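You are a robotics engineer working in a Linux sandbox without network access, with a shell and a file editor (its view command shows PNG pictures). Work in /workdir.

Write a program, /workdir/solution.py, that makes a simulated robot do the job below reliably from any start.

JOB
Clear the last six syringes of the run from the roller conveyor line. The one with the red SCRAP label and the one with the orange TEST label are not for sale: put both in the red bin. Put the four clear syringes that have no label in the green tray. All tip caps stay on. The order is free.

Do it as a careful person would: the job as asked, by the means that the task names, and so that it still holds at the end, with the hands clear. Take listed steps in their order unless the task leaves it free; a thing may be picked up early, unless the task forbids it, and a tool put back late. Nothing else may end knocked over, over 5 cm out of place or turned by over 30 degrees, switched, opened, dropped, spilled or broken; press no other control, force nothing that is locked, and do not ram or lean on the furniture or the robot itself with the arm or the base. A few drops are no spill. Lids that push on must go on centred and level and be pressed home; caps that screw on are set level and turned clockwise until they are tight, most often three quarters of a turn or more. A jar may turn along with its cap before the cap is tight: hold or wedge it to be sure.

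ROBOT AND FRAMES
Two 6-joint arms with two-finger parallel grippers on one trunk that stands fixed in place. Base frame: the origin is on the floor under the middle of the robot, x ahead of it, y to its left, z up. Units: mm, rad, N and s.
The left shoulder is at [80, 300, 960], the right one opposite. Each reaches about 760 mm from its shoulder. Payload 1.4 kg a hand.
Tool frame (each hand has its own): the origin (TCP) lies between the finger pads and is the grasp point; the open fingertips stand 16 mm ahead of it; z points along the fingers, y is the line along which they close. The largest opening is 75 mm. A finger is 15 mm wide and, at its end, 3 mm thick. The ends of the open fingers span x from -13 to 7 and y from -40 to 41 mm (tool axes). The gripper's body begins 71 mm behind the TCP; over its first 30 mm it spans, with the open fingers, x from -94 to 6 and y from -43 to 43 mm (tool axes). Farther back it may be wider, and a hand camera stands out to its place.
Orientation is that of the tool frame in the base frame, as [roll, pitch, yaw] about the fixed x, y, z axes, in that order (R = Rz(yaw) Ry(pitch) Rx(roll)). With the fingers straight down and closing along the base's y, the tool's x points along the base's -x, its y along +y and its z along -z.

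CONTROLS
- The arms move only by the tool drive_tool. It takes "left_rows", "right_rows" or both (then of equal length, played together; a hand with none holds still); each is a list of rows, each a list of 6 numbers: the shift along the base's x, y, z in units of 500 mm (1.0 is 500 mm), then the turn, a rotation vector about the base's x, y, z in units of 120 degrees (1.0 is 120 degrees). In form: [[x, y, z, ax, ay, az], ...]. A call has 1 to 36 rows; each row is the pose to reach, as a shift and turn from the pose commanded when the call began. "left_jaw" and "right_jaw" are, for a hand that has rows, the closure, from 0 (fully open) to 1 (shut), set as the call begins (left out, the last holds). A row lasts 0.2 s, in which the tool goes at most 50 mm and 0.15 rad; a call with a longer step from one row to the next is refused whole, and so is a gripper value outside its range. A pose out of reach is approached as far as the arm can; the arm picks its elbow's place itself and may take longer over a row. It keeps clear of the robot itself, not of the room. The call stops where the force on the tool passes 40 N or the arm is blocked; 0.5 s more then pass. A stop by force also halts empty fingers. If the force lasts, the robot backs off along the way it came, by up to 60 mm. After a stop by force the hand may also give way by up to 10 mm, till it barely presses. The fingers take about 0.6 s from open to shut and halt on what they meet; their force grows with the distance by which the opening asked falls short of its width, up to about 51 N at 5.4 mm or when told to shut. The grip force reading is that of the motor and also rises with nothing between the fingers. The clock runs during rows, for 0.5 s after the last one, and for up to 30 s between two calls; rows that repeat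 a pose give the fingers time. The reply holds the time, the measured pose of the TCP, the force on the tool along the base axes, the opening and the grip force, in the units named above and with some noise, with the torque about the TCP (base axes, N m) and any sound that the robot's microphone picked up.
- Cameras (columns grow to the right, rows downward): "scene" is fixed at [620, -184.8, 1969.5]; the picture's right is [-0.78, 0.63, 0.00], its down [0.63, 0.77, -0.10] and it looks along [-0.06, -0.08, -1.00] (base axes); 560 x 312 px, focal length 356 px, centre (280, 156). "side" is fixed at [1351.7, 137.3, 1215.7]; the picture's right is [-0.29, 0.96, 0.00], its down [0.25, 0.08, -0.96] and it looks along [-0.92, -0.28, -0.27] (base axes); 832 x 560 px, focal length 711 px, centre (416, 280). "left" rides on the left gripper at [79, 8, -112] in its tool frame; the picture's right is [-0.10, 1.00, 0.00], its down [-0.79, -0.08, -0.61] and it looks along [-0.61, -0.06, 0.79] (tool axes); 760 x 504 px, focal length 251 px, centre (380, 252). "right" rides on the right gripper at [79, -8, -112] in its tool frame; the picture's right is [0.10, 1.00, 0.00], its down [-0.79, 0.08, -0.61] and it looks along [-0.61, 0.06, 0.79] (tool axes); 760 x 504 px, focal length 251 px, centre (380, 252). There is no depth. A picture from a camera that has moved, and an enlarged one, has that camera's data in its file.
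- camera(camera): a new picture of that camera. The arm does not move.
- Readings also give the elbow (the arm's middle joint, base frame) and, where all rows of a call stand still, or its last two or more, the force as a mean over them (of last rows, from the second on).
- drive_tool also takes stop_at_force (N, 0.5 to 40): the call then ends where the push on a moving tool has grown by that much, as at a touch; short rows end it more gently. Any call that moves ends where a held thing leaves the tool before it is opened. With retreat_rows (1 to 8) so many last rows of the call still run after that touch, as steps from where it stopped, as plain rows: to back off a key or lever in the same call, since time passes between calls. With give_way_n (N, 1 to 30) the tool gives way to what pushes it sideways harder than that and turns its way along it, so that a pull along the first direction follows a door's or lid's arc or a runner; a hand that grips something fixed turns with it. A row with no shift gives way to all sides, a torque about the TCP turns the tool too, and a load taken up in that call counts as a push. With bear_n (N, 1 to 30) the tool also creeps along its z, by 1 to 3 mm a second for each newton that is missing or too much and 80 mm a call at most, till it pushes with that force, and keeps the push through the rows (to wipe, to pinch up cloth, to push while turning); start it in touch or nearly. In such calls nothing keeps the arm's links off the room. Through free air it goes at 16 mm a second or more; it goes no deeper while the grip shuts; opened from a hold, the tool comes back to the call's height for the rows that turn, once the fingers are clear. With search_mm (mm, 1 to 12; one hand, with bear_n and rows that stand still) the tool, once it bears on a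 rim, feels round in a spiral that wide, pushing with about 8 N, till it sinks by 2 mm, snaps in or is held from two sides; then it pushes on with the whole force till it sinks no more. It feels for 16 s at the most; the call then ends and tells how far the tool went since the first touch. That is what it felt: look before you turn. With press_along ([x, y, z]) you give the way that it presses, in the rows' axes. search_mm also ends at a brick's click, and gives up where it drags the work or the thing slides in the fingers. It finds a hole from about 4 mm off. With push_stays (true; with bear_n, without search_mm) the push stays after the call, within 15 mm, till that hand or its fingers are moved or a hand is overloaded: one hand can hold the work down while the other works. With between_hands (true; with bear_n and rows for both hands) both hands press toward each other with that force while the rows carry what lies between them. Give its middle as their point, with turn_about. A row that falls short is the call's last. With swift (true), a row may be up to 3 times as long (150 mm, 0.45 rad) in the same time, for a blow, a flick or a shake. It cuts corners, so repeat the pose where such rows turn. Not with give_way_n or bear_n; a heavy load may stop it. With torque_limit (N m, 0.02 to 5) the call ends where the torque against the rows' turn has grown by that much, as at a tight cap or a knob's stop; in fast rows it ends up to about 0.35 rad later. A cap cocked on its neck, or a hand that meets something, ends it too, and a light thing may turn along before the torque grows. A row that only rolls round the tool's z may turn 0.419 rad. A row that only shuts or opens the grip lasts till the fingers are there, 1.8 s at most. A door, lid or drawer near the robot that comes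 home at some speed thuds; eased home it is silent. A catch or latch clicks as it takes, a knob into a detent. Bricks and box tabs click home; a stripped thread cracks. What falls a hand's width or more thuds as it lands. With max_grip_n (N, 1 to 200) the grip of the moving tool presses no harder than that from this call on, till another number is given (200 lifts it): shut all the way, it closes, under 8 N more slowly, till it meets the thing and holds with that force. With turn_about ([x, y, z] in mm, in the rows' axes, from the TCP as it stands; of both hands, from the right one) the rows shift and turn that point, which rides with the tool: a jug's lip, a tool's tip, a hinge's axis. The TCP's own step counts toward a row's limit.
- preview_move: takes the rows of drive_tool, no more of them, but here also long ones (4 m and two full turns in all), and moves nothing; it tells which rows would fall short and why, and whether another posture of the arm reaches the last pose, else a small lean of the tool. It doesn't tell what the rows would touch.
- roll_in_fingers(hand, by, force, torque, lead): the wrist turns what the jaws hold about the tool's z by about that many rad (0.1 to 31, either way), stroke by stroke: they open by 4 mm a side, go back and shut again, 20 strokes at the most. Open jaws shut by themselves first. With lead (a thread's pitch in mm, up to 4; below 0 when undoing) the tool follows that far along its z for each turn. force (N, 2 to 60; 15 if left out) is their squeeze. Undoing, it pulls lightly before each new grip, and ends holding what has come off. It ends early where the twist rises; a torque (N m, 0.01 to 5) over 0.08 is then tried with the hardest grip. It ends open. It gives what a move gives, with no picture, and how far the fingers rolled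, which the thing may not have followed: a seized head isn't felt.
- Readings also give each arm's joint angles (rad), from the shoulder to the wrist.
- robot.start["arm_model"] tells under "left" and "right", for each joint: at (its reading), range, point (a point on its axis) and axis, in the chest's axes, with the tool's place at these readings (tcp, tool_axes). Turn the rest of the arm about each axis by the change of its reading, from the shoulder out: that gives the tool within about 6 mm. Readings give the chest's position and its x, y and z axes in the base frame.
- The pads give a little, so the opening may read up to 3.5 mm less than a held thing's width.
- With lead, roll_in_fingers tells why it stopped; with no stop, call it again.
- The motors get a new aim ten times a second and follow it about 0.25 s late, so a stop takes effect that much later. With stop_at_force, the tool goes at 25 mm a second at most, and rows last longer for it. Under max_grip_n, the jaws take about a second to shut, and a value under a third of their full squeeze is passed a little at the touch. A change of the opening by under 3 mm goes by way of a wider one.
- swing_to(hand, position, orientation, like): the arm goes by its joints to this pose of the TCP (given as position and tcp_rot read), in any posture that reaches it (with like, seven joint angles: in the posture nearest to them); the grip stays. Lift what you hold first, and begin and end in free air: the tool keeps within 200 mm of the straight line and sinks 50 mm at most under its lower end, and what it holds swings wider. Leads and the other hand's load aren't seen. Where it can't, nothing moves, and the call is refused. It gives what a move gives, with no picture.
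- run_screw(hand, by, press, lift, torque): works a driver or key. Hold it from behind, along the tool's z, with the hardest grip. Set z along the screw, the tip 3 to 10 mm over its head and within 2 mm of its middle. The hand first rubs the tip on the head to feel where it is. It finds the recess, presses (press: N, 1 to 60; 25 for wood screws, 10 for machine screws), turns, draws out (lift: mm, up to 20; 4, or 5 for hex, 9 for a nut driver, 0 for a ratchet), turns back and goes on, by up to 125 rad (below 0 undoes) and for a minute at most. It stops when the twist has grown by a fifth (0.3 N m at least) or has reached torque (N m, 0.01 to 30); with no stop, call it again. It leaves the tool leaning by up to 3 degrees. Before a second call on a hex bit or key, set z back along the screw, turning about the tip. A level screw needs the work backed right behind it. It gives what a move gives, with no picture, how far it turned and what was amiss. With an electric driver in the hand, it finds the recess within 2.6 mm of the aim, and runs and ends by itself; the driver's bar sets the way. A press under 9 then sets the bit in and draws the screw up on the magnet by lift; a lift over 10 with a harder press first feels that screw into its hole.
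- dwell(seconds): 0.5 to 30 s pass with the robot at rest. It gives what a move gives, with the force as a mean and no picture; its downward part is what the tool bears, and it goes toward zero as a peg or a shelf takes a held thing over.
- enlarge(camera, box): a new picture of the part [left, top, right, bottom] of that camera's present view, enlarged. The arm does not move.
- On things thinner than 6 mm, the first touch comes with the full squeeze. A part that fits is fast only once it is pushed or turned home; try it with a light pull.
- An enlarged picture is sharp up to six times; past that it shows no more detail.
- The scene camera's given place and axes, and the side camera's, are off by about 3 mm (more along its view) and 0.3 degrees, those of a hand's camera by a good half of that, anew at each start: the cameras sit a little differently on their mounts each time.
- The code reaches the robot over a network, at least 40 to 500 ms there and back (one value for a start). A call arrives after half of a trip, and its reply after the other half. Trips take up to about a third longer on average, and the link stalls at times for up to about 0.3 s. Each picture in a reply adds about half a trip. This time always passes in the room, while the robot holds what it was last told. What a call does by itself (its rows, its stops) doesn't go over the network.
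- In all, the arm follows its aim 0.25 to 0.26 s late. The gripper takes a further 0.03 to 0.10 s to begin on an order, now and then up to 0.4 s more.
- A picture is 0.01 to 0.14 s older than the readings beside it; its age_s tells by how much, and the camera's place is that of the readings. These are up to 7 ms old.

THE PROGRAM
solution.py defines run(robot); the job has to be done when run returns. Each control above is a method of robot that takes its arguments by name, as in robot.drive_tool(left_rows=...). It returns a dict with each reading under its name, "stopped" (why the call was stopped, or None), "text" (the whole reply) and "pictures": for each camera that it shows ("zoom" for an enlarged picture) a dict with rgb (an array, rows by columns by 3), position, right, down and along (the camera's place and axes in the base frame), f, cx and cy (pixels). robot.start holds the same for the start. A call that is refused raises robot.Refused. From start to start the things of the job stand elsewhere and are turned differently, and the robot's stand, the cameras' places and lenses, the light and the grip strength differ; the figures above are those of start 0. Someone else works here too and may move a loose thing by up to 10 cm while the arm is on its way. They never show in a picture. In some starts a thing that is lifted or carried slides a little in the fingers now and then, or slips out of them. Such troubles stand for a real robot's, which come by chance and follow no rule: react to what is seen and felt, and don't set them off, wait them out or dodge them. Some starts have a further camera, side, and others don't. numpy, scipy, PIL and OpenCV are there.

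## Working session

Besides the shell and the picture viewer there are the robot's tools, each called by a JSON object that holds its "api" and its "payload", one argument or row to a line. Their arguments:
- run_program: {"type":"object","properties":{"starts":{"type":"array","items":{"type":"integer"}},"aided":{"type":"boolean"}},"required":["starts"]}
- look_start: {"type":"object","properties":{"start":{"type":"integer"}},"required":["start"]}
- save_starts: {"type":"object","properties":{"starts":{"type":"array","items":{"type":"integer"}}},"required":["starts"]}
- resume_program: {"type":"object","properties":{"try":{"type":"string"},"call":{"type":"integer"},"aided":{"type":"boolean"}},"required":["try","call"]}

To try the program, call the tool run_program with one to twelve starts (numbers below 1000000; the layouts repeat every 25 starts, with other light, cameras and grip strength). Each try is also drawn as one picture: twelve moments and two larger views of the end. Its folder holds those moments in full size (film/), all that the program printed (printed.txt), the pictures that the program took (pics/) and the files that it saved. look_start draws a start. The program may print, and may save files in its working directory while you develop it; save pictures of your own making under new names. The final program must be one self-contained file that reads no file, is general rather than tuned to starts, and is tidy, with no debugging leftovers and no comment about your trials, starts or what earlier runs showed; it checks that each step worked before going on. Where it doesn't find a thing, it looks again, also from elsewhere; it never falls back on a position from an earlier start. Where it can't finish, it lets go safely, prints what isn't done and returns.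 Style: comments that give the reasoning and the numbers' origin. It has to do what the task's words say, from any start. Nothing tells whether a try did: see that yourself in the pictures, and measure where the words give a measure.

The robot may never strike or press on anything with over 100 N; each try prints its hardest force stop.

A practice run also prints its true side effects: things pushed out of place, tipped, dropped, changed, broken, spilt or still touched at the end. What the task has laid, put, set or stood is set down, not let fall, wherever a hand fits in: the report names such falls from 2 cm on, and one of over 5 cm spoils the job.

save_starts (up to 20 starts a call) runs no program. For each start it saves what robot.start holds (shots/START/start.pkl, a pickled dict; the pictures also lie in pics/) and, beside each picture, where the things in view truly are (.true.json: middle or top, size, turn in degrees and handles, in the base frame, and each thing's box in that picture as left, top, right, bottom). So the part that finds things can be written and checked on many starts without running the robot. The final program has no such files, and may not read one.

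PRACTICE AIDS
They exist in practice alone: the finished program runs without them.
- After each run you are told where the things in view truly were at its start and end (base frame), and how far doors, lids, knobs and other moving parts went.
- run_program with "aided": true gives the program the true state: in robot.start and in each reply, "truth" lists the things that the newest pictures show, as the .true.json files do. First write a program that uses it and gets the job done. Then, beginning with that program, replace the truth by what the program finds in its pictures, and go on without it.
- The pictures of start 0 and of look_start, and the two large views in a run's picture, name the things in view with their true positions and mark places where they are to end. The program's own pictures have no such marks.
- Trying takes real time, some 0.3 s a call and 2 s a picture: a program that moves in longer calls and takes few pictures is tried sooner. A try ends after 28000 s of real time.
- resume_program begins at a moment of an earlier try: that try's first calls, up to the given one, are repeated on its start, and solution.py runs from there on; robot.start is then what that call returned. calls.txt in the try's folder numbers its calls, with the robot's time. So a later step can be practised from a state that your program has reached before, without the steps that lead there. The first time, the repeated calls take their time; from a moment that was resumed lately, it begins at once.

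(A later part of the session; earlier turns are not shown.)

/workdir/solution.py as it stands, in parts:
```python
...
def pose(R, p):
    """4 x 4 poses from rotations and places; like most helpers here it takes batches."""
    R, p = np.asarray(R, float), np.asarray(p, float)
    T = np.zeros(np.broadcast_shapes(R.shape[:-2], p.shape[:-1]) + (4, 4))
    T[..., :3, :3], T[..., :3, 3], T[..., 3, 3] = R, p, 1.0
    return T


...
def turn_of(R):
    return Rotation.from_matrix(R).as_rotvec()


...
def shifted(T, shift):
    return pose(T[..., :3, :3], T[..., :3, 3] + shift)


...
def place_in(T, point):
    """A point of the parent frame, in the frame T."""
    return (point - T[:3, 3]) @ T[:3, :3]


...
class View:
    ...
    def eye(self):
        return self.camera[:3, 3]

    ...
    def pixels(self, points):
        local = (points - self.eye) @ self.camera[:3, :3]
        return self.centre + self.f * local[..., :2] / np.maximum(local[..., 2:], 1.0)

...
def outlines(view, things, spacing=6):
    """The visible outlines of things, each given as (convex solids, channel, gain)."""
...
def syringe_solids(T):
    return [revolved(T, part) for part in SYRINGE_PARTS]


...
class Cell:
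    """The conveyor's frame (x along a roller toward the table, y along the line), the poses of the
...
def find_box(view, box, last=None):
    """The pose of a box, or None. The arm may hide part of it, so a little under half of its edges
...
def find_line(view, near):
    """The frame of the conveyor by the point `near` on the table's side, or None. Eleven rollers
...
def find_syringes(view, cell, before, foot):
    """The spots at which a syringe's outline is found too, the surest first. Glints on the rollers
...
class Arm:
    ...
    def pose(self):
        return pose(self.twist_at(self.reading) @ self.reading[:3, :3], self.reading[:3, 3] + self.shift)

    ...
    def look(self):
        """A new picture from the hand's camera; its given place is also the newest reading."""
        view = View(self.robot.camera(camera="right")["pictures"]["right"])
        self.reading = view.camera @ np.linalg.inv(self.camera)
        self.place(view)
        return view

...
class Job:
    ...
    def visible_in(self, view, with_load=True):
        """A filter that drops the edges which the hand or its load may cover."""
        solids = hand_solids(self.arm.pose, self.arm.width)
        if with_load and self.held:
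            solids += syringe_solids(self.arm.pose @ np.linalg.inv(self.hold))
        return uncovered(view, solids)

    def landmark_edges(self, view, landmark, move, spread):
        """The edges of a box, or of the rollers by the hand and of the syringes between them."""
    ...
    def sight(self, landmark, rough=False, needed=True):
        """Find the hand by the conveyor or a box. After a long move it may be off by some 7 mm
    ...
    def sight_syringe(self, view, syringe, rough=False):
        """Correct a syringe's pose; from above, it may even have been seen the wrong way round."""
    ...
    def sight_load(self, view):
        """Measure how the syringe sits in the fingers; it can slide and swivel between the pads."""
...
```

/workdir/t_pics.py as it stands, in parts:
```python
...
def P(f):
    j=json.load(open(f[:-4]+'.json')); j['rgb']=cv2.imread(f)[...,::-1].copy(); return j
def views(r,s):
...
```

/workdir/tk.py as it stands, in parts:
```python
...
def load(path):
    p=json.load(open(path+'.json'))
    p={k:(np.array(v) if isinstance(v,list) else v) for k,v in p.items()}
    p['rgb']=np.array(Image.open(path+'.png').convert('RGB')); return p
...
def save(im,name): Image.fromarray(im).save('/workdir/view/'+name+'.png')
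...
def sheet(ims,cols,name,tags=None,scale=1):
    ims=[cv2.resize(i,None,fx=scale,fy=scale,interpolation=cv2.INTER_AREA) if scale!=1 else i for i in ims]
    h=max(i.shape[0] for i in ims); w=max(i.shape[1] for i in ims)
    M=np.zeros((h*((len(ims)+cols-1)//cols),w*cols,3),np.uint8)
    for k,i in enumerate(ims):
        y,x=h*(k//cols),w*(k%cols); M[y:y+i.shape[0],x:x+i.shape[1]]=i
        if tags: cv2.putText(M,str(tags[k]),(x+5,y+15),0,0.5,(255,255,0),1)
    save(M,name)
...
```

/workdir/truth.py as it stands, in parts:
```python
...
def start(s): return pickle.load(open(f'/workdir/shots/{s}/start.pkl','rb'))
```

```bash
cd /workdir && cat src/d_cell.py
```

```text
# ---------------------------------------------------------------- what is known of the cell

@dataclass(frozen=True)
class Box:
    name: str
    size: tuple
    channel: int
    tint: float     # how far its colour channel lies above that of the grey table, read off pictures


TRAY = Box("green tray", TRAY_SIZE, GREEN, 0.14)
BIN = Box("red bin", BIN_SIZE, RED, 0.6)
LINE = Box("conveyor", (2 * LINE_HALF, np.inf, LINE_TOP - TABLE_Z), BLUE, 0.25)


def radius_at(x):
    """A syringe's radius, x mm from its middle toward the cap."""
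    return np.select([x < -HALF_LENGTH, x < -65, x < 35, x < HALF_LENGTH], [0, FLANGE_R, BARREL_R, 4], 0)


@dataclass(eq=False)
class Syringe:
    pose: np.ndarray    # at mid-length, x toward the cap
    labelled: bool

    @property
    def box(self):
        return BIN if self.labelled else TRAY

    def coincides(self, other):
        """Whether most of this barrel lies where the other syringe is."""
        barrel = place_in(other.pose, carry(self.pose, np.outer(np.linspace(-65, 35, 11), [1, 0, 0])))
        return np.mean((abs(barrel[:, 0]) < HALF_LENGTH) & (abs(barrel[:, 1]) < 1.5 * BARREL_R)) > 0.5

    def blocks(self):
        """The round flange as a wide and a tall block, the barrel as two in a row, and the cap."""
        z, slope = self.pose[2, 3], self.pose[2, 0]
        parts = ((-70, 5, FLANGE_R, 6), (-70, 5, BARREL_R, FLANGE_R),
                 (-39, 26, BARREL_R, BARREL_R), (12, 26, BARREL_R, BARREL_R), (56, 19, 4, 4))
        return [block(self.pose, x, 0, half, wide, z + slope * x + abs(slope) * half + tall)
                for x, half, wide, tall in parts]


class Cell:
    """The conveyor's frame (x along a roller toward the table, y along the line), the poses of the
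    boxes, and the syringes."""

    def __init__(self, line=None, blocked=(), seats=()):
        self.line, self.boxes, self.syringes = line, {}, []
        self.blocked = list(blocked)    # places where something unseen stopped a syringe on its way down
        self.seats = list(seats)        # the valleys from which a syringe has been taken

    @property
    def complete(self):
        return self.line is not None and len(self.boxes) == 2

    def blocks(self, without=None):
        """All obstacles; as long as the cell is unknown, the bin's height everywhere."""
        if not self.complete:
            return [block(np.eye(4), 0, 0, 2000, 2000, TABLE_Z + BIN_SIZE[2])]
        # The rollers' crowns are left out: the fingertips are meant to touch them.
        found = [block(self.line, side * (LINE_HALF + inner) / 2, 0, (LINE_HALF - inner) / 2, 900, top)
                 for side in (-1, 1) for inner, top in ((GAP_HALF, RAIL_TOP), (RAIL_HALF, LINE_TOP))]
        found.append(block(self.line, 0, 0, LINE_HALF, 900, ROLLER_Z - 4))
        return found + self.box_parts() + [part for s in self.syringes if s is not without for part in s.blocks()]

    def box_parts(self):
        ribs = [block(self.boxes[TRAY], 0, y, RIB_HALF, WALL / 2, TABLE_Z + RIB_TOP) for y in (-LANE, 0, LANE)]
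        return ribs + [wall for box, T in self.boxes.items() for wall in box_blocks(T, box.size)]

    def beyond(self, box, points):
        """How far points lie outside a box's walls, seen from above; negative inside."""
        return (abs(place_in(self.boxes[box], points)[..., :2]) - np.array(box.size[:2]) / 2).max(-1)

    def box_round(self, point):
        return next((box for box in self.boxes if self.beyond(box, point) < 0), None)

    def over_line(self, points):
        return abs(place_in(self.line, points)[..., 0]) < LINE_HALF

    def within_bounds(self, points):
        """Where a syringe can have got to: the conveyor, and the table for its length round the boxes."""
        return self.over_line(points) | (np.minimum(self.beyond(TRAY, points), self.beyond(BIN, points)) < 160)

    def in_valley(self, T):
        return bool(self.over_line(T[:3, 3])) and abs(T[2, 3] - VALLEY_Z) < 0.01

    def valley_at(self, point):
        """The number of the valley at a point; the rollers have the whole numbers."""
        return np.floor(place_in(self.line, point)[1] / PITCH) + 0.5

    def crowd(self, spots, radius):
        """How many syringes or blocked places lie within that radius of each spot."""
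        places = [s.pose[:3, 3] for s in self.syringes] + self.blocked
        return sum(np.linalg.norm(spots[:, :2, 3] - place[:2], axis=1) < radius for place in places)

    def walls_beside(self, syringe):
        """How far to the right and left of a barrel's axis something stands higher, up to ROOM."""
        steps = np.arange(0.5, ROOM, 0.5)
        points = carry(syringe.pose, np.multiply.outer([-steps, steps], [0, 1, 0]) + [BALANCE, 0, 0])
        is_wall = ground_under(points, 0, self.blocks(syringe)) > syringe.pose[2, 3] + 1
        return np.where(is_wall, steps, ROOM).min(1)

    def aim_at(self, syringe):
        """A syringe's pose, moved off a rib or wall that it lies against to where it would lie in
        the middle of a lane. A finger that came down beyond the rib would pinch the tray too;
        on this side of it, it rolls the syringe over. Farther than 6.5 mm it would stand on top."""
        right, left = np.maximum((LANE - WALL) / 2 - self.walls_beside(syringe), 0)
        aside = (right - left) / (2 if right and left else 1)
        return syringe.pose @ level(0, np.clip(aside, -6.5, 6.5), 0, 0)

    def landmark_by(self, syringe):
        place = syringe.pose[:3, 3]
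        return LINE if self.over_line(place) else min(self.boxes, key=lambda box: self.beyond(box, place))

    def is_done(self, syringe):
        ends = carry(syringe.pose, np.outer([-HALF_LENGTH, HALF_LENGTH], [1, 0, 0]))
        # An end that rests on the rim, or a barrel across the tray's ribs, lies 5 mm or more over the rim.
        return self.beyond(syringe.box, ends).max() < 3 and ends[:, 2].max() < TABLE_Z + syringe.box.size[2] + 4

    def resting(self, T, eye):
        """The pose of a syringe that is seen from `eye` as if it were at T, on what lies under it."""
        along = np.arange(-68.0, 69.0, 2.0)
        rays = carry(T, np.outer(along, [1, 0, 0])) - eye
        local = np.linalg.inv(self.line) @ shifted(T, (T[:3, 3] - eye) * (VALLEY_Z - T[2, 3]) / (T[2, 3] - eye[2]))
        is_parallel = abs(local[1, 0]) < np.sin(8 * DEG)
        # Only with its cap over the rail does a syringe sink fully between two rollers.
        if is_parallel and local[0, 0] > 0 and -30 < local[0, 3] < 18:
            return self.line @ level(local[0, 3], (np.floor(local[1, 3] / PITCH) + 0.5) * PITCH, VALLEY_Z - ROLLER_Z, 0)
        supports = self.box_parts() + [
            block(self.line, 0, 0, ROLLER_HALF, 900, VALLEY_Z - BARREL_R if is_parallel else ROLLER_Z + ROLLER_R),
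            block(self.line, (LINE_HALF + GAP_HALF) / 2, 0, (LINE_HALF - GAP_HALF) / 2, 900, RAIL_TOP - 2)]
        heights, slopes = TABLE_Z + LYING, np.linspace(-0.6, 0.6, 121)
        for _ in range(4):
            axis = eye + rays * ((heights - eye[2]) / rays[:, 2])[:, None]
            # It takes the slope that lets its centre of mass sink lowest.
            rise = np.outer(slopes, along - BALANCE)
            sunk = (ground_under(axis, 0, supports) + radius_at(along) - rise).max(1)
            heights = sunk.min() + rise[sunk.argmin()]
        return pose(about(2, heading_of(T)) @ about(1, -np.arctan(slopes[sunk.argmin()])), axis.mean(0))

    def above_covers(self, edges, eye):
        """Those edges on the conveyor that its side covers do not hide from the eye."""
        points, eye = place_in(self.line, edges.points), place_in(self.line, eye)
        part = np.clip((GAP_HALF - np.sign(eye[0]) * points[:, 0]) / np.maximum(abs(eye[0] - points[:, 0]), 1), 0, 1)
        return edges.only(points[:, 2] + part * (eye[2] - points[:, 2]) > LINE_TOP - ROLLER_Z)

    def contrast(self, T):
        """The channel and gain by which a syringe at T stands out from its ground."""
        box = self.box_round(T[:3, 3])
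        if box:
            return box.channel, -1.2 / box.tint
        return (LIGHT, 4.0) if self.in_valley(T) else (ANY, 3.0)

    def fit_syringe(self, view, T, mm, visible=lambda edges: edges):
        """Fit the outline of a syringe that is expected within some `mm` of T. In a valley it can
        only slide along the rollers; elsewhere it may also be turned and tilted."""
        if self.in_valley(T):
            freedom = twists([mm * T[:3, 0], min(0.2 * mm, 1.5) * T[:3, 1]])
        else:
            freedom = twists([mm * T[:3, 0], 0.6 * mm * T[:3, 1], 0.3 * mm * UP],
                             [0.6 * mm * DEG * UP, 0.4 * mm * DEG * T[:3, 1]])
        channel, gain = self.contrast(T)

        def edges_at(move):
            edges = outlines(view, [(syringe_solids(move @ T), channel, gain)], 3)
            if edges and not self.in_valley(T):
                # With less than a third of the outline in view, any straight edge would pass for it.
                seen = past_bin(edges, view.eye, self.boxes[BIN])
                edges = seen if 3 * len(seen.points) > len(edges.points) else None
            if edges and channel == RED:
                # A label does not show against the red bin.
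                edges = edges.only(np.digitize(place_in(move @ T, edges.points)[:, 0], LABEL) != 1)
            return visible(edges)

        return fit_edges(view, edges_at, freedom, T[:3, 3])

    def search_syringe(self, view, T, eye, shifts, visible=lambda edges: edges):
        """The support and pose of the best fit from several starts: shifted along the syringe, whose
        straight sides match anywhere, and either way round. A pose in a valley is the likeliest."""
        best = 0, 0, T
        for shift in shifts:
            for flip in (0, np.pi):
                start = self.resting(T @ level(shift, 0, 0, flip), eye)
                fit = self.fit_syringe(view, start, 7, visible)
                merit = fit.support + fit.weakest / 4 + 0.1 * self.in_valley(start)
                if merit > best[0]:
                    best = merit, fit.support, fit.move @ start
            if best[0] > 1.05:      # nearly the whole outline, ends included: no other start beats that
                break
        return best[1:]
```

```bash
cd /workdir && python t_pics.py 61:951085 2>&1 | tail -30
```

```text
002_scene.png 6 0
047_scene.png 6 1
085_scene.png 6 2
121_scene.png 6 3
157_scene.png 6 4
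198_scene.png 6 4
     False [ 39.2 -52.8  20.1] [-179.6  -11.3]
237_scene.png 6 5
     False [ 39.2 -52.8  20.1] [-179.5  -11.3]
273_scene.png 6 5
307_scene.png 6 6
```

View /workdir/view/a.png

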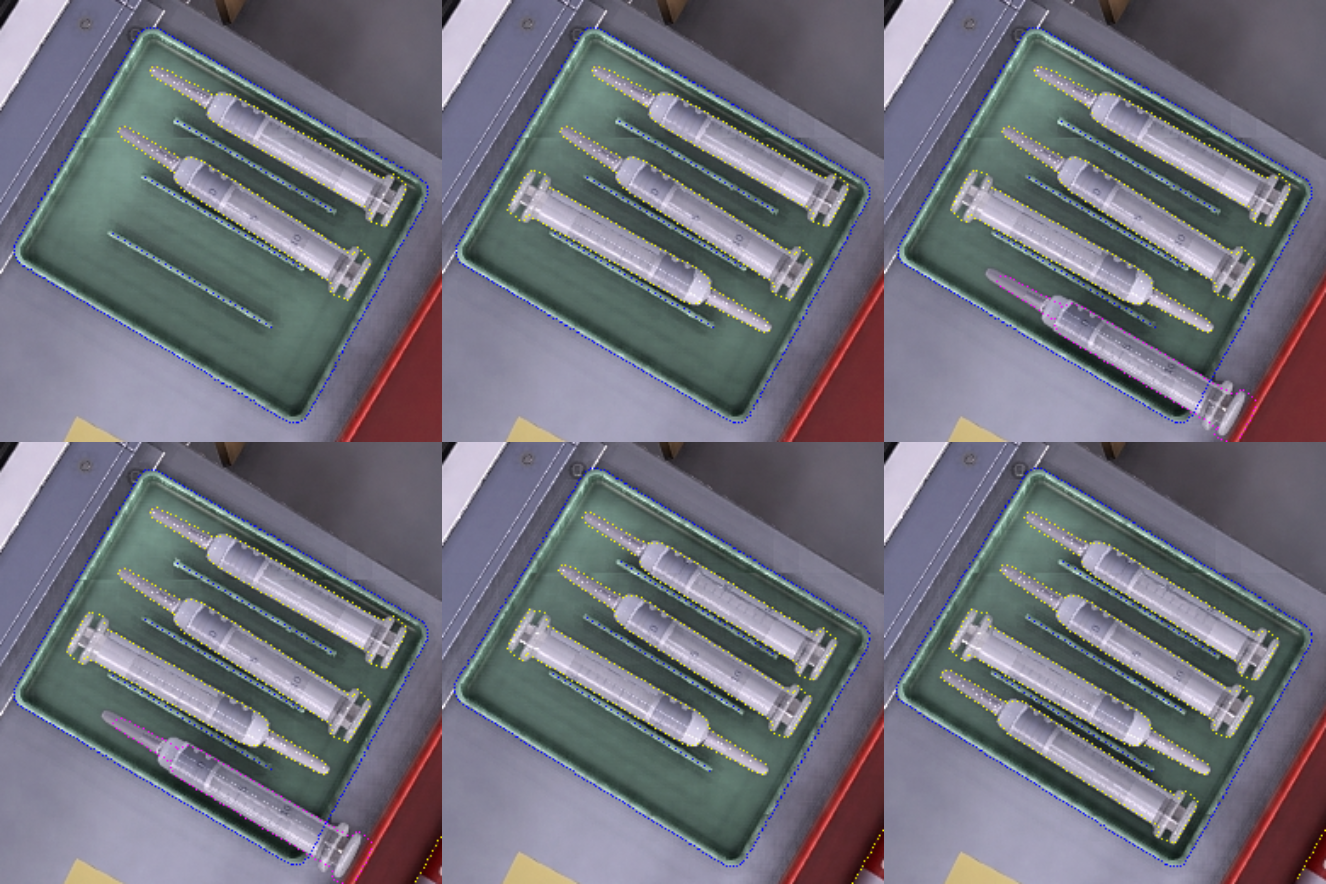

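```bash
cd /workdir && python -c "
from PIL import Image
d='runs/061_start951085/pics/'
pick=[d+'%03d_right.png'%i for i in (170,175,180,184,187,190)]
ims=[Image.open(f).convert('RGB').crop((200,20,560,380)).resize((450,450),Image.LANCZOS) for f in pick]
W=Image.new('RGB',(450*3,900))
for i,m in enumerate(ims): W.paste(m,(450*(i%3),450*(i//3)))
W.save('view/a.png')
"; sed -n 135,175p runs/061_start951085/calls.txt | awk '{printf "%s:%s:%s ", $1,$2,$4}'
```

```text
135:204.1:camera 136:204.3:enlarge 137:204.5:enlarge 138:204.7:enlarge 139:204.9:enlarge 140:205.1:enlarge 141:205.3:enlarge 142:205.4:enlarge 143:213.9:drive_tool 144:214.1:camera 145:215.1:drive_tool 146:216.4:drive_tool 147:216.5:camera 148:217.9:drive_tool 149:220.6:drive_tool 150:223.2:drive_tool 151:224.9:drive_tool 152:225.0:camera 153:228.8:drive_tool 154:231.9:drive_tool 155:239.2:drive_tool 156:239.3:camera 157:242.9:drive_tool 158:244.1:drive_tool 159:244.4:camera 160:248.4:drive_tool 161:249.5:drive_tool 162:249.6:camera 163:253.4:drive_tool 164:254.4:drive_tool 165:254.5:camera 166:255.9:drive_tool 167:257.1:drive_tool 168:258.8:drive_tool 169:260.4:drive_tool 170:261.9:drive_tool 171:266.8:drive_tool 172:266.9:camera 173:267.1:enlarge 174:267.3:enlarge 175:267.5:enlarge 
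```

View /workdir/view/a.png

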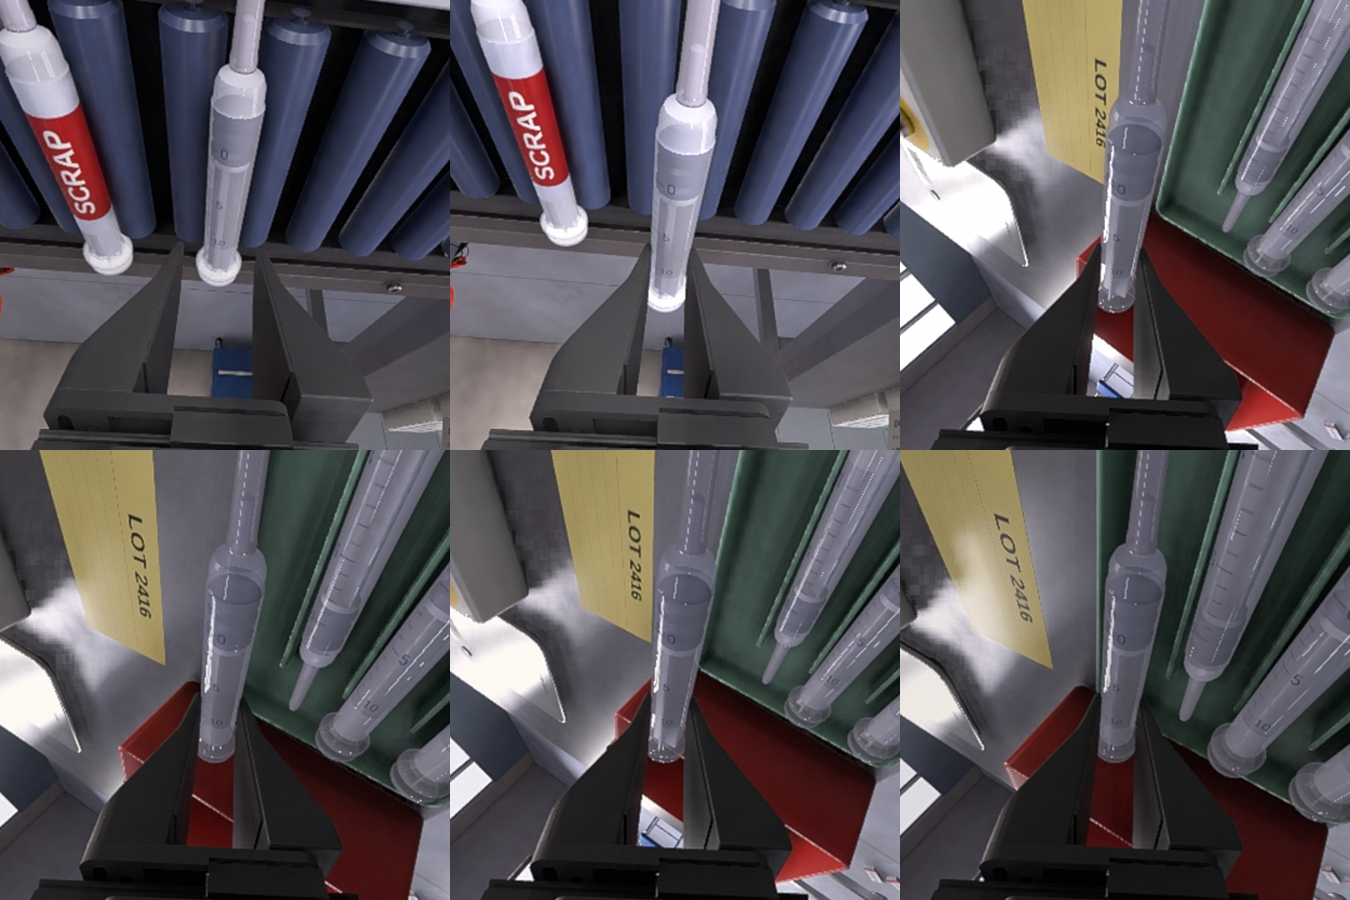

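```bash
cd /workdir && cat t_stale.py | head -50; sed -n '/^def fit_edges/,/^def [a-z_]*(/p' src/c_vision.py | head -90; cat runs/061_start951085/pics/190_right.json
```

```text
"find_box with a stale last pose"
from t_ab import *
K=int(sys.argv[1]); M=NEW
def one(f):
    V=list(pickle.load(open(f,'rb')).items()); out=[]; rnd=np.random.default_rng(abs(hash(f))%9999)
    for i in (0,min(3,len(V)-1),len(V)-1):
        v0=M.View(pic(V[i][1])); v=M.View(pic(V[i][1],K))
        for b in (M.TRAY,M.BIN):
            ref=M.find_box(v0,b)
            if ref is None: continue
            for kind in range(4):
                if kind==0: d=(0,rnd.choice([-1,1])*(34+rnd.normal(0,2)),0)
                elif kind==1: d=(rnd.choice([-1,1])*rnd.uniform(10,45),rnd.normal(0,2),0)
                else:
                    a=rnd.uniform(0,6.28); r=rnd.uniform(5,100); d=(r*np.cos(a),r*np.sin(a),rnd.normal(0,.15))
                T=M.find_box(v,b,ref@M.level(d[0],d[1],0,d[2]))
                e=np.inf if T is None else np.linalg.norm((T-ref)[:2,3])+100*np.sqrt(max(0,1-(T[:3,0]@ref[:3,0])**2))
                out.append((f[11:-4],i,b.name,np.round(d,2).tolist(),round(float(e),1)))
    return out
if __name__=='__main__':
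    F=sorted(glob.glob('view/cache/*.pkl'))[::int(sys.argv[2])]
    with Pool() as p: R=sum(p.map(one,F,1),[])
    e=np.array([r[-1] for r in R]); print(len(R),'bad',(e>4).sum(),np.percentile(e[np.isfinite(e)],[50,90,99,100]))
    for r in [r for r in R if r[-1]>4][:25]: print(r)
def fit_edges(view, edges_at, freedom, pivot, restarts=0):
    """Move a model until its edges lie on those of the picture.

    edges_at(move) gives the edges of the moved model, and `freedom` the twists (about `pivot`)
    that are allowed. A coarse search over the whole freedom comes first, so that the least squares
    do not settle on a neighbouring roller or rib. A poor fit is begun anew from other poses."""
    random, ones = np.random.default_rng(0), np.eye(len(freedom))

    def motion(amounts):
        twist = amounts @ freedom
        R = turn(twist[3:])
        return pose(R, pivot + twist[:3] - R @ pivot)

    def fit_from(amounts):
        for is_first in (True, False, False):
            edges = edges_at(motion(amounts))
            if edges is None or len(edges.points) < 20:
                return Fit(np.eye(4), 0.0, 0.0, np.inf)
            # By how many pixels each edge moves along its normal, for each twist.
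            moved = np.array([view.pixels(carry(motion(0.01 * one), edges.points)) for one in ones])
            slope = np.sum((moved - view.pixels(edges.points)) * edges.normals, -1).T / 0.01
            # The search covers 2.5 standard deviations for all but the most mobile edges.
            reach = int(np.clip(2.5 * np.percentile(np.linalg.norm(slope, axis=1), 92) + 6, 8, 60))
            response = responses(view, edges, reach if is_first else 8)
            step = coarse_step(response, slope, random) if is_first else np.zeros(len(ones))
            step, in_place = fine_step(response, slope, amounts, step)
            amounts = amounts + step
        # An edge that is missed by the picture's border may lie just outside it.
        counted = in_place | view.shows(edges.points, 25)
        # A box that has slid lengthwise still matches along its sides; only its ends tell.
        known, knowable = (part.T @ part / 2.0 ** 2 + ones for part in (slope[in_place], slope[counted]))
        doubt = np.sqrt(np.linalg.norm(freedom[:, :3].T @ np.linalg.inv(known) @ freedom[:, :3], 2))
        weakest = eigh(known, knowable, eigvals_only=True).min()
        return Fit(motion(amounts), in_place.sum() / max(counted.sum(), 20), weakest, doubt)

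    best = fit_from(np.zeros(len(ones)))
    for spread in np.linspace(1, 3, restarts):
        if best.support > 0.85 and best.weakest > 0.3:
            break
        best = max(best, fit_from(random.normal(0, spread, len(ones))), key=lambda fit: fit.support + fit.weakest / 4)
    return best
{"position": [628.8, -411.4, 989.7], "right": [-0.806, -0.1076, -0.5821], "down": [-0.5549, 0.4801, 0.6794], "along": [0.2063, 0.8706, -0.4466], "f": 251.2, "cx": 380.0, "cy": 252.0, "age_s": 0.085}
```

```bash
cd /workdir && cat dv.py | head -30; cat src/b_arm.py | sed -n 1,10p; sed -n '/^class Arm/,$p' src/f_motion.py | head -90
```

```text
import glob,pickle,time,sys
exec(''.join(open(f).read() for f in sorted(glob.glob('/workdir/src/[a-g]_*.py'))))
from tk import sheet,save,lastrun,load
import truth as TR
def draw(view,edges,k=2,crop=None):
    im=cv2.resize(view.rgb,None,fx=k,fy=k,interpolation=cv2.INTER_CUBIC)
    if edges is not None:
        R=responses(view,edges,2)[:,1:4].max(1)
        for p,n,r,rd in zip((view.pixels(edges.points)+.5)*k-.5,edges.normals,R,edges.ridge):
            cv2.circle(im,tuple(np.int32(np.round(p))),1,((0,255,0) if not rd else (0,255,255)) if r>.25 else (255,0,255),-1)
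    return im if crop is None else im[crop[1]*k:crop[3]*k,crop[0]*k:crop[2]*k]
def true_world(T):
    W={'syr':[]}
    ch=[t for t in T if t['name']=='roller chain'][0]; ax=-np.array(ch['axis']); ax=unit(ax); h=np.arctan2(ax[1],ax[0])+np.pi/2
    for t in T:
        if t['name'].endswith('syringe'):
            hh=np.radians(t['yaw'])+np.pi/2; hh=hh if np.cos(hh-h)>0 else hh+np.pi
            W['syr'].append((level(*t['centre'],hh)@level(9.5,0,0,0),t['name']))
        if t['name']=='syringe tray': W['tray']=level(*t['centre'][:2],TABLE_Z,np.radians(t['yaw']+90))
        if t['name']=='reject bin': W['bin']=level(*t['centre'][:2],TABLE_Z,np.radians(t['yaw']+90))
    L=level(*ch['centre'][:2],ROLLER_Z,h)
    ys=np.array([place_in(L,S[:3,3])[1] for S,_ in W['syr']]); ph=np.angle(np.exp(2j*np.pi*ys/PITCH).sum())/2/np.pi*PITCH
    W['line']=L@level(0,ph+PITCH/2,0,0)
    for i,(S,n) in enumerate(W['syr']):
        l=place_in(W['line'],S[:3,3]); W['syr'][i]=(W['line']@level(l[0],(np.round(l[1]/PITCH-.5)+.5)*PITCH,VALLEY_Z-ROLLER_Z,0),n)
    return W
def note(*a): pass


# ---------------------------------------------------------------- reach and clearance

class Reach:
    """Closed-form kinematics of the right arm, from the robot's own arm model.

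    The first joint swings an upright plane, the next three pitch within it, and the last two
    axes cross in the wrist point, which is fixed in the tool frame."""

class Arm:
    """The right arm. Its methods take real poses. The readings are off from those by a shift and
    by a twist; the twist comes from sagging joints and so swings round with the first joint."""

    def __init__(self, robot):
        self.robot, self.reach = robot, Reach(robot.start)
        self.shift, self.twist = np.zeros(3), np.eye(3)
        self.take_readings(robot.start)
        self.aim, self.lag = self.reading, np.zeros(6)
        view = View(robot.start["pictures"]["right"])
        self.camera = np.linalg.inv(self.reading) @ view.camera
        self.mount = self.find_mount(view)

    def find_mount(self, view):
        """How far the hand's camera sits from its given place, from where it shows the fingers."""
        def fingers(move):
            edges = outlines(view, [(hand_solids(move @ self.reading, self.width), LIGHT, -5.0)], 4)
            return edges.only(place_in(move @ self.reading, edges.points)[:, 2] > -50)

        fit = fit_edges(view, fingers, twists(2 * np.eye(3)), self.reading[:3, 3])
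        return shifted(np.eye(4), -fit.move[:3, 3] @ self.reading[:3, :3] * (fit.support > 0.4))

    def take_readings(self, reply):
        self.reading = pose(Rotation.from_euler("xyz", reply["right_tcp_rot"]).as_matrix(), reply["right_position"])
        self.width = reply["right_width"]

    def twist_at(self, T):
        swing = about(2, self.reach.bearing(T[..., :3, 3]))
        return swing @ self.twist @ np.swapaxes(swing, -1, -2)

    @property
    def pose(self):
        return pose(self.twist_at(self.reading) @ self.reading[:3, :3], self.reading[:3, 3] + self.shift)

    def is_at(self, T):
        """Take T, as found in a picture, for the tool's real pose."""
        swing = about(2, self.reach.bearing(self.reading[:3, 3]))
        self.twist = swing.T @ T[:3, :3] @ self.reading[:3, :3].T @ swing
        self.shift = T[:3, 3] - self.reading[:3, 3]

    def as_read(self, T):
        return pose(np.swapaxes(self.twist_at(T), -1, -2) @ T[..., :3, :3], T[..., :3, 3] - self.shift)

    def look(self):
        """A new picture from the hand's camera; its given place is also the newest reading."""
        view = View(self.robot.camera(camera="right")["pictures"]["right"])
        self.reading = view.camera @ np.linalg.inv(self.camera)
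        self.place(view)
        return view

    def place(self, view):
        view.camera = self.pose @ self.mount @ self.camera

    def play(self, aims, step=25.0, wait=0, **options):
        """Command these poses in turn, then stay for `wait` rows. A row takes at most `step` mm and
        0.1 rad, two thirds of the robot's limit. Near full stretch a small move whips the elbow
        round and the hand swings far off its readings, so rows are shortened there, as the inverse
        root of the stretch left."""
        path = [self.aim]
        for aim in self.reach.leaned(np.array(aims), 2.5):
            start = path[-1]
            shift, spin = aim[:3, 3] - start[:3, 3], turn_of(aim[:3, :3] @ start[:3, :3].T)
            parts = np.linspace(0, 1, int(max(4 * np.linalg.norm(shift), 1000 * np.linalg.norm(spin))) + 2)[1:, None]
            path += list(pose(turn(parts * spin) @ start[:3, :3], start[:3, 3] + parts * shift))
        path = np.array(path)
        effort = np.max([np.linalg.norm(np.diff(path[:, :3, 3], axis=0), axis=1) / step,
                         np.linalg.norm(np.diff(path[:, :3, :3], axis=0), axis=(1, 2)) / np.sqrt(2) / 0.1,
                         50 * abs(np.diff(np.maximum(self.reach.joints(path)[1], 3) ** -0.5))], 0).cumsum()
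        marks = np.linspace(0, effort[-1], int(effort[-1]) + 2)[1:-1]
        path = path[[*np.searchsorted(effort, marks) + 1] + [-1] * (1 + wait)]
        for part in np.array_split(path, len(path) // 36 + 1):
            rows = np.c_[(part[:, :3, 3] - self.aim[:3, 3]) / 500,
                         turn_of(part[:, :3, :3] @ self.aim[:3, :3].T) / (120 * DEG)]
            reply = self.robot.drive_tool(right_rows=rows.tolist(), **options)
            self.take_readings(reply)
            for change in np.diff(self.reach.joints(np.array([self.aim, *part]))[0], axis=0):
                self.lag = np.clip(self.lag + change, -DEAD_BAND, DEAD_BAND)
            # A call that ends early or falls short leaves the command where the tool has got to.
            fell_short = "out of reach" in reply["text"]
            self.aim = self.reading if reply["stopped"] or fell_short else part[-1]
            if reply["stopped"]:
                raise Trouble(f"a move was stopped ({reply['stopped']})")
            if np.linalg.norm(self.aim[:3, 3] - part[-1, :3, 3]) > 25:
                raise Trouble("a move fell short")

    def grip(self, opening):
        self.play([self.aim], wait=4, right_jaw=float(np.clip(1 - opening / 75, 0, 1)), max_grip_n=GRIP_FORCE)

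    def let_loose(self, opening):
        """Open the fingers, then bring them back by 3.5 mm, though not onto a barrel. Within a lane
```

{"api": "save_starts", "payload": {
  "starts": [951085,435514,457598]
}}

```text
shots/951085: start.pkl, pics/000_scene.true.json, pics/000_right.true.json, pics/000_left.true.json, pics/000_side.true.json
shots/435514: start.pkl, pics/000_scene.true.json, pics/000_right.true.json, pics/000_left.true.json, pics/000_side.true.json
shots/457598: start.pkl, pics/000_scene.true.json, pics/000_right.true.json, pics/000_left.true.json, pics/000_side.true.json
```

```bash
cd /workdir && cat > t_hand.py <<'E'
"replay hand sightings of a final-build try: t_hand.py run start scenepic box held_pic pics..."
import sys,json,glob,pickle,importlib.util
import numpy as np, cv2
import t_pics
from tk import sheet
def module(path='solution.py'):
    sp=importlib.util.spec_from_file_location('sol',path); M=importlib.util.module_from_spec(sp); sys.modules['sol']=M; sp.loader.exec_module(M); return M
np.set_printoptions(suppress=True,linewidth=160)
def setup(M,run,start,scene):
    d='runs/%03d_start%s/pics/'%(int(run),start)
    class R:
        Refused=RuntimeError
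        def camera(self,camera): return {'pictures':{'right':t_pics.P(d+'%03d_right.png'%self.n)}}
    r=R(); r.start=pickle.load(open('shots/%s/start.pkl'%start,'rb'))
    job=M.Job(r); foot=job.arm.reach.foot; line=None
    for name,v in t_pics.views(run,start):
        if line is not None and int(name[:3])!=int(scene): continue
        v.__class__=M.View
        c=M.Cell(line); c.boxes={b:M.find_box(v,b) for b in (M.TRAY,M.BIN)}
        if line is None: line=c.line=M.find_line(v,(c.boxes[M.TRAY][:3,3]+foot)/2)
        if int(name[:3])==int(scene): c.syringes=M.find_syringes(v,c,None,foot); break
    job.cell=c
    return job,r
if __name__=='__main__':
    M=module(); run,start,scene,box,before,held=sys.argv[1:7]; box=getattr(M,box)
    job,r=setup(M,run,start,scene); arm=job.arm; cell=job.cell
    orig=M.fit_edges; fits=[]
    def spy(*a,**k):
        f=orig(*a,**k); fits.append(f); return f
    M.fit_edges=spy
    r.n=int(before); arm.width=32; v=job.sight(M.LINE,rough=True)
    s=min(cell.syringes,key=lambda s:np.linalg.norm(s.pose[:3,3]-arm.pose[:3,3])); job.sight_syringe(v,s,True)
    drop=arm.pose[2,3]+(arm.pose[:3,:3]@M.TIP)[2]-s.pose[2,3]
    local=np.linalg.inv(M.shifted(arm.pose,-(drop+2)*M.UP))@s.pose
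    pinched=local[:3,3]+local[:3,0]*M.place_in(local,M.TIP)[0]
    job.held,job.hold=s,np.linalg.inv(M.shifted(local,[0,-pinched[1],0])); cell.syringes.remove(s); arm.width=17
    r.n=int(held); job.sight_load(arm.look()); ims=[]
    for i,n in enumerate(sys.argv[7:]):
        r.n=int(n); fits.clear()
        v=job.sight(box,rough=i==0,needed=False); f=fits[0]
        job.sight_load(v)
        L=np.linalg.inv(cell.boxes[box])@arm.pose@np.linalg.inv(job.hold)
        print(n,'sup %.2f weak %.2f doubt %.1f'%(f.support,f.weakest,f.doubt),'shift',arm.shift.round(1),'twist',np.degrees(M.turn_of(arm.twist)).round(1),'syr in box',L[:3,3].round(1),'hold',job.hold[:3,3].round(1))
        im=v.rgb.copy(); e=job.visible_in(v)(job.landmark_edges(v,box,np.eye(4),4))
        for p in v.pixels(e.points): cv2.circle(im,tuple(np.int32(p.round())),1,(255,255,0),-1)
        e=M.outlines(v,[(M.syringe_solids(arm.pose@np.linalg.inv(job.hold)),M.ANY,1)],3)
        for p in v.pixels(e.points): cv2.circle(im,tuple(np.int32(p.round())),1,(255,0,255),-1)
        ims.append(im[:400,150:])
    sheet(ims,2,'a')
E
python t_hand.py 61 951085 157 TRAY 170 175 180 184 187 190
```

```text
180 sup 1.00 weak 1.00 doubt 1.5 shift [  0.1   6.4 -16.8] twist [-0.3 -4.9 -0.6] syr in box [-23.4 -50.2  92. ] hold [-55.7   0.5  13.8]
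184 sup 1.00 weak 1.00 doubt 1.3 shift [ -0.6   5.  -14.7] twist [ 0.1 -5.3 -0.9] syr in box [ 19.8 -47.8  55. ] hold [-30.5   0.2  14.1]
187 sup 1.00 weak 1.00 doubt 1.6 shift [ -0.7   5.8 -14.9] twist [-0.4 -4.8 -0.6] syr in box [-23.5 -48.8  92.6] hold [-55.3   0.4  13.1]
190 sup 1.00 weak 1.00 doubt 0.9 shift [ -1.2   5.7 -15.5] twist [-0.  -4.8 -0.8] syr in box [ -2.6 -44.6  40.6] hold [-55.3   0.4  12.3]
```

View /workdir/view/a.png

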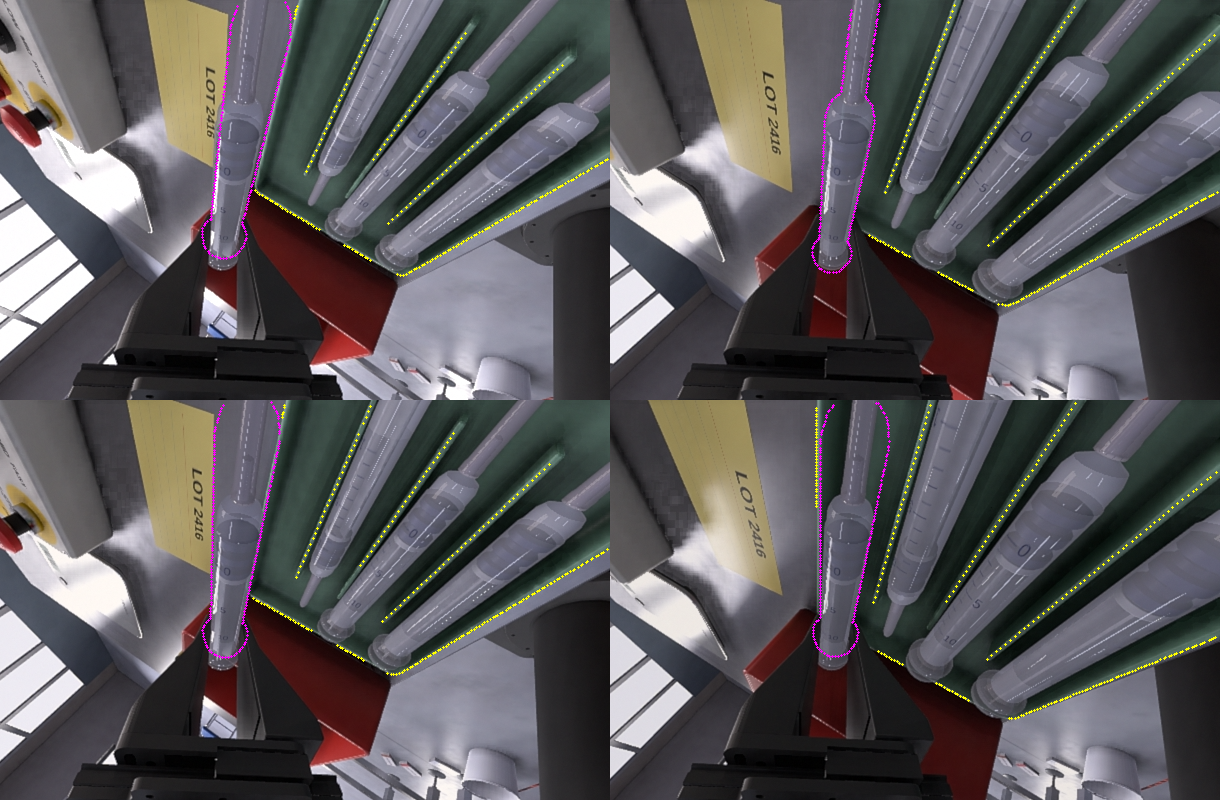

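```bash
cd /workdir && for s in 435514 457598; do ls runs/062_start$s/pics | grep -E '(right|scene).png' | sed 's/_right.png/r/;s/_scene.png/S/' | tr '\n' ' '; echo; done; sed -n '/^def responses/,/^def coarse_step/p;/^def fine_step/,/^@dataclass/p;/^def outlines/,/^def /p' src/c_vision.py | head -120
```

```text
000r 000S 003S 013r 016r 023r 029r 032r 036r 051S 061r 064r 071r 076r 080r 089S 099r 102r 108r 113r 117r 127S 137r 140r 146r 151r 154r 163S 172r 176r 181r 186r 189r 198S 208r 211r 216r 221r 224r 238S 249r 253r 263S 
000r 000S 002S 014r 017r 025r 028r 032r 037S 049r 052r 057S 069r 072r 081S 092r 095r 101r 107r 110r 123S 134r 137r 143r 147r 151r 159S 169r 173r 178r 185r 188r 196S 206r 209r 215r 221r 224r 232S 242r 245r 251r 257r 260r 271S 
def outlines(view, things, spacing=6):
    """The visible outlines of things, each given as (convex solids, channel, gain)."""
    things = sorted(things, key=lambda thing: -np.linalg.norm(thing[0][0].mean(0) - view.eye))
    owner = painted(view, [thing[0] for thing in things])
    parts = []
    for number, (solids, channel, gain) in enumerate(things, 1):
        for solid in solids:
            line = silhouette(view, solid)
            if len(line):
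                edges = Edges.along(view, line, spacing, channel, gain)
                px, out = view.pixels(edges.points), 2.5 * edges.normals
                parts.append(edges.only((look_up(owner, px - out) == number) & (look_up(owner, px + out) < number)))
    return Edges.joined(parts) if parts else None


def revolved(T, profile):
def responses(view, edges, reach):
    """How much the picture looks like each edge, 0 to 1, at offsets of -reach to reach px along
    its normal. Values saturate, so that a glint counts no more than a plain clear edge."""
    pad = 8
    offsets = np.arange(-reach - pad, reach + pad + 1)
    px = view.pixels(edges.points)[:, None] + offsets[:, None] * edges.normals[:, None]
    sideways = edges.normals[:, None] @ [[0, 1], [-1, 0]]
    profile = sum(sample(view.features, px + k * sideways) for k in (-1.5, 0, 1.5)) / 3
    if np.any((edges.channel == GREEN) & (edges.gain > 0)):
        # Red is much less green than grey is, so the bin's outline would pass for the tray's.
        # Nothing counts as less green than the table, which lies one tint below the tray.
        green = profile[..., GREEN]
        np.maximum(green, min(np.percentile(green, 90) - TRAY.tint, -0.03), out=green)
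    rows, at = np.arange(len(px))[:, None], np.arange(pad, len(offsets) - pad)
    width = np.clip(np.round(edges.ridge + 1.5).astype(int), 2, pad)[:, None]
    inner, outer = profile[rows, at - width], profile[rows, at + width]
    ridge = profile[rows, at] - (inner + outer) / 2 - abs(inner - outer) / 3
    change = np.where(edges.ridge[:, None, None] > 0, ridge, profile[rows, at - 1] - profile[rows, at + 1])
    # The tray's green is pale, so it counts four times.
    change = np.dstack([change, np.linalg.norm(change * [1, 1, 4, 1], axis=-1)])[rows[:, 0], :, edges.channel]
    return np.tanh(np.maximum(change * edges.gain[:, None], 0))


@dataclass
class Fit:
    move: np.ndarray    # takes the model from where it was expected to where the picture shows it
    support: float      # the share of the model's edges that are then found in place
    weakest: float      # the same share, among the edges that pin down the least certain motion
    doubt: float        # by how many mm the pivot's place is still uncertain


def twists(shifts=(), turns=()):
    """The ways in which a model may be off, as one standard deviation each: shifts in mm and
    rotation vectors in rad."""
    return np.array([[*v, 0, 0, 0] for v in shifts] + [[0, 0, 0, *v] for v in turns], float)


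def coarse_step(response, slope, random):
def fine_step(response, slope, amounts, step):
    """Robust least squares from `step` on, held toward zero amounts; also which edges are in place."""
    rows, reach = np.arange(len(slope)), response.shape[1] // 2
    offsets = np.arange(-reach, reach + 1)
    for window in (3.0, 2.0, 1.5, 1.5):
        weight = response ** 3 * np.exp(-0.5 * ((offsets - (slope @ step)[:, None]) / window) ** 2)
        peak = np.clip(weight.argmax(1), 2, 2 * reach - 2)
        near = peak[:, None] + np.arange(-2, 3)
        local = np.take_along_axis(response, near, 1) ** 3 + 1e-9
        found = np.sum(local * offsets[near], 1) / local.sum(1)
        # Neighbouring edges share their errors, so each counts as if it were 2 px uncertain.
        trust = response[rows, peak] * np.exp(-0.5 * ((found - slope @ step) / window) ** 2) / 2.0 ** 2
        step = np.linalg.solve(slope.T @ (trust[:, None] * slope) + np.eye(len(step)),
                               slope.T @ (trust * found) - amounts)
    # In place: with a quarter of its usual contrast or more, and within the picture's blur.
    return step, (response[rows, peak] > 0.25) & (abs(found - slope @ step) < 1.5)


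def fit_edges(view, edges_at, freedom, pivot, restarts=0):
    """Move a model until its edges lie on those of the picture.

    edges_at(move) gives the edges of the moved model, and `freedom` the twists (about `pivot`)
    that are allowed. A coarse search over the whole freedom comes first, so that the least squares
    do not settle on a neighbouring roller or rib. A poor fit is begun anew from other poses."""
    random, ones = np.random.default_rng(0), np.eye(len(freedom))

    def motion(amounts):
        twist = amounts @ freedom
        R = turn(twist[3:])
        return pose(R, pivot + twist[:3] - R @ pivot)

    def fit_from(amounts):
        for is_first in (True, False, False):
            edges = edges_at(motion(amounts))
            if edges is None or len(edges.points) < 20:
                return Fit(np.eye(4), 0.0, 0.0, np.inf)
            # By how many pixels each edge moves along its normal, for each twist.
            moved = np.array([view.pixels(carry(motion(0.01 * one), edges.points)) for one in ones])
            slope = np.sum((moved - view.pixels(edges.points)) * edges.normals, -1).T / 0.01
            # The search covers 2.5 standard deviations for all but the most mobile edges.
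            reach = int(np.clip(2.5 * np.percentile(np.linalg.norm(slope, axis=1), 92) + 6, 8, 60))
            response = responses(view, edges, reach if is_first else 8)
            step = coarse_step(response, slope, random) if is_first else np.zeros(len(ones))
            step, in_place = fine_step(response, slope, amounts, step)
            amounts = amounts + step
        # An edge that is missed by the picture's border may lie just outside it.
        counted = in_place | view.shows(edges.points, 25)
        # A box that has slid lengthwise still matches along its sides; only its ends tell.
        known, knowable = (part.T @ part / 2.0 ** 2 + ones for part in (slope[in_place], slope[counted]))
        doubt = np.sqrt(np.linalg.norm(freedom[:, :3].T @ np.linalg.inv(known) @ freedom[:, :3], 2))
        weakest = eigh(known, knowable, eigvals_only=True).min()
        return Fit(motion(amounts), in_place.sum() / max(counted.sum(), 20), weakest, doubt)

    best = fit_from(np.zeros(len(ones)))
    for spread in np.linspace(1, 3, restarts):
        if best.support > 0.85 and best.weakest > 0.3:
            break
        best = max(best, fit_from(random.normal(0, spread, len(ones))), key=lambda fit: fit.support + fit.weakest / 4)
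    return best
```

```bash
cd /workdir && python t_hand.py 62 435514 198 BIN 211 216 221 224; python - <<'E'
import cv2,numpy as np
a=cv2.imread('/workdir/view/a.png'); b=cv2.imread('/workdir/runs/062_start435514/pics/253_right.png')[:400,150:]
cv2.imwrite('/workdir/view/a.png',cv2.resize(np.hstack([a,b]),None,fx=.8,fy=.8,interpolation=cv2.INTER_AREA))
E
sed -n '186,236p' runs/062_start435514/calls.txt | awk '{printf "%s:%s:%s ", $1,$2,substr($4,1,3)}'
```

```text
221 sup 1.00 weak 0.96 doubt 0.6 shift [-4.6 -1.5  3.5] twist [-1.3  0.5 -0.4] syr in box [ -8.3 -31.1 114.9] hold [ 1.1  0.  13.6]
224 sup 0.99 weak 0.95 doubt 0.5 shift [-4.4 -1.3  3.7] twist [-1.2  0.6 -0.4] syr in box [  0.  -29.6 103.1] hold [ 0.8  0.  14. ]
186:314.1:cam 187:319.0:dri 188:321.7:dri 189:329.4:dri 190:329.7:cam 191:331.4:dri 192:332.6:dri 193:333.0:cam 194:334.7:dri 195:336.1:dri 196:337.3:dri 197:338.9:dri 198:340.0:dri 199:341.4:dri 200:343.0:dri 201:345.7:dri 202:353.4:dri 203:356.0:dri 204:358.1:dri 205:358.5:cam 206:358.9:enl 207:359.3:enl 208:359.7:enl 209:360.1:enl 210:360.5:enl 211:361.0:enl 212:361.4:enl 213:365.9:dri 214:368.7:dri 215:375.7:dri 216:376.0:cam 217:377.4:dri 218:378.7:dri 219:378.9:cam 220:380.6:dri 221:382.0:dri 222:383.2:dri 223:384.6:dri 224:385.9:dri 225:388.3:dri 226:390.1:dri 227:392.3:dri 228:396.9:dri 229:397.2:cam 230:397.6:enl 231:398.0:enl 232:398.4:enl 233:398.8:enl 234:399.2:enl 235:399.6:enl 236:400.0:enl 
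```

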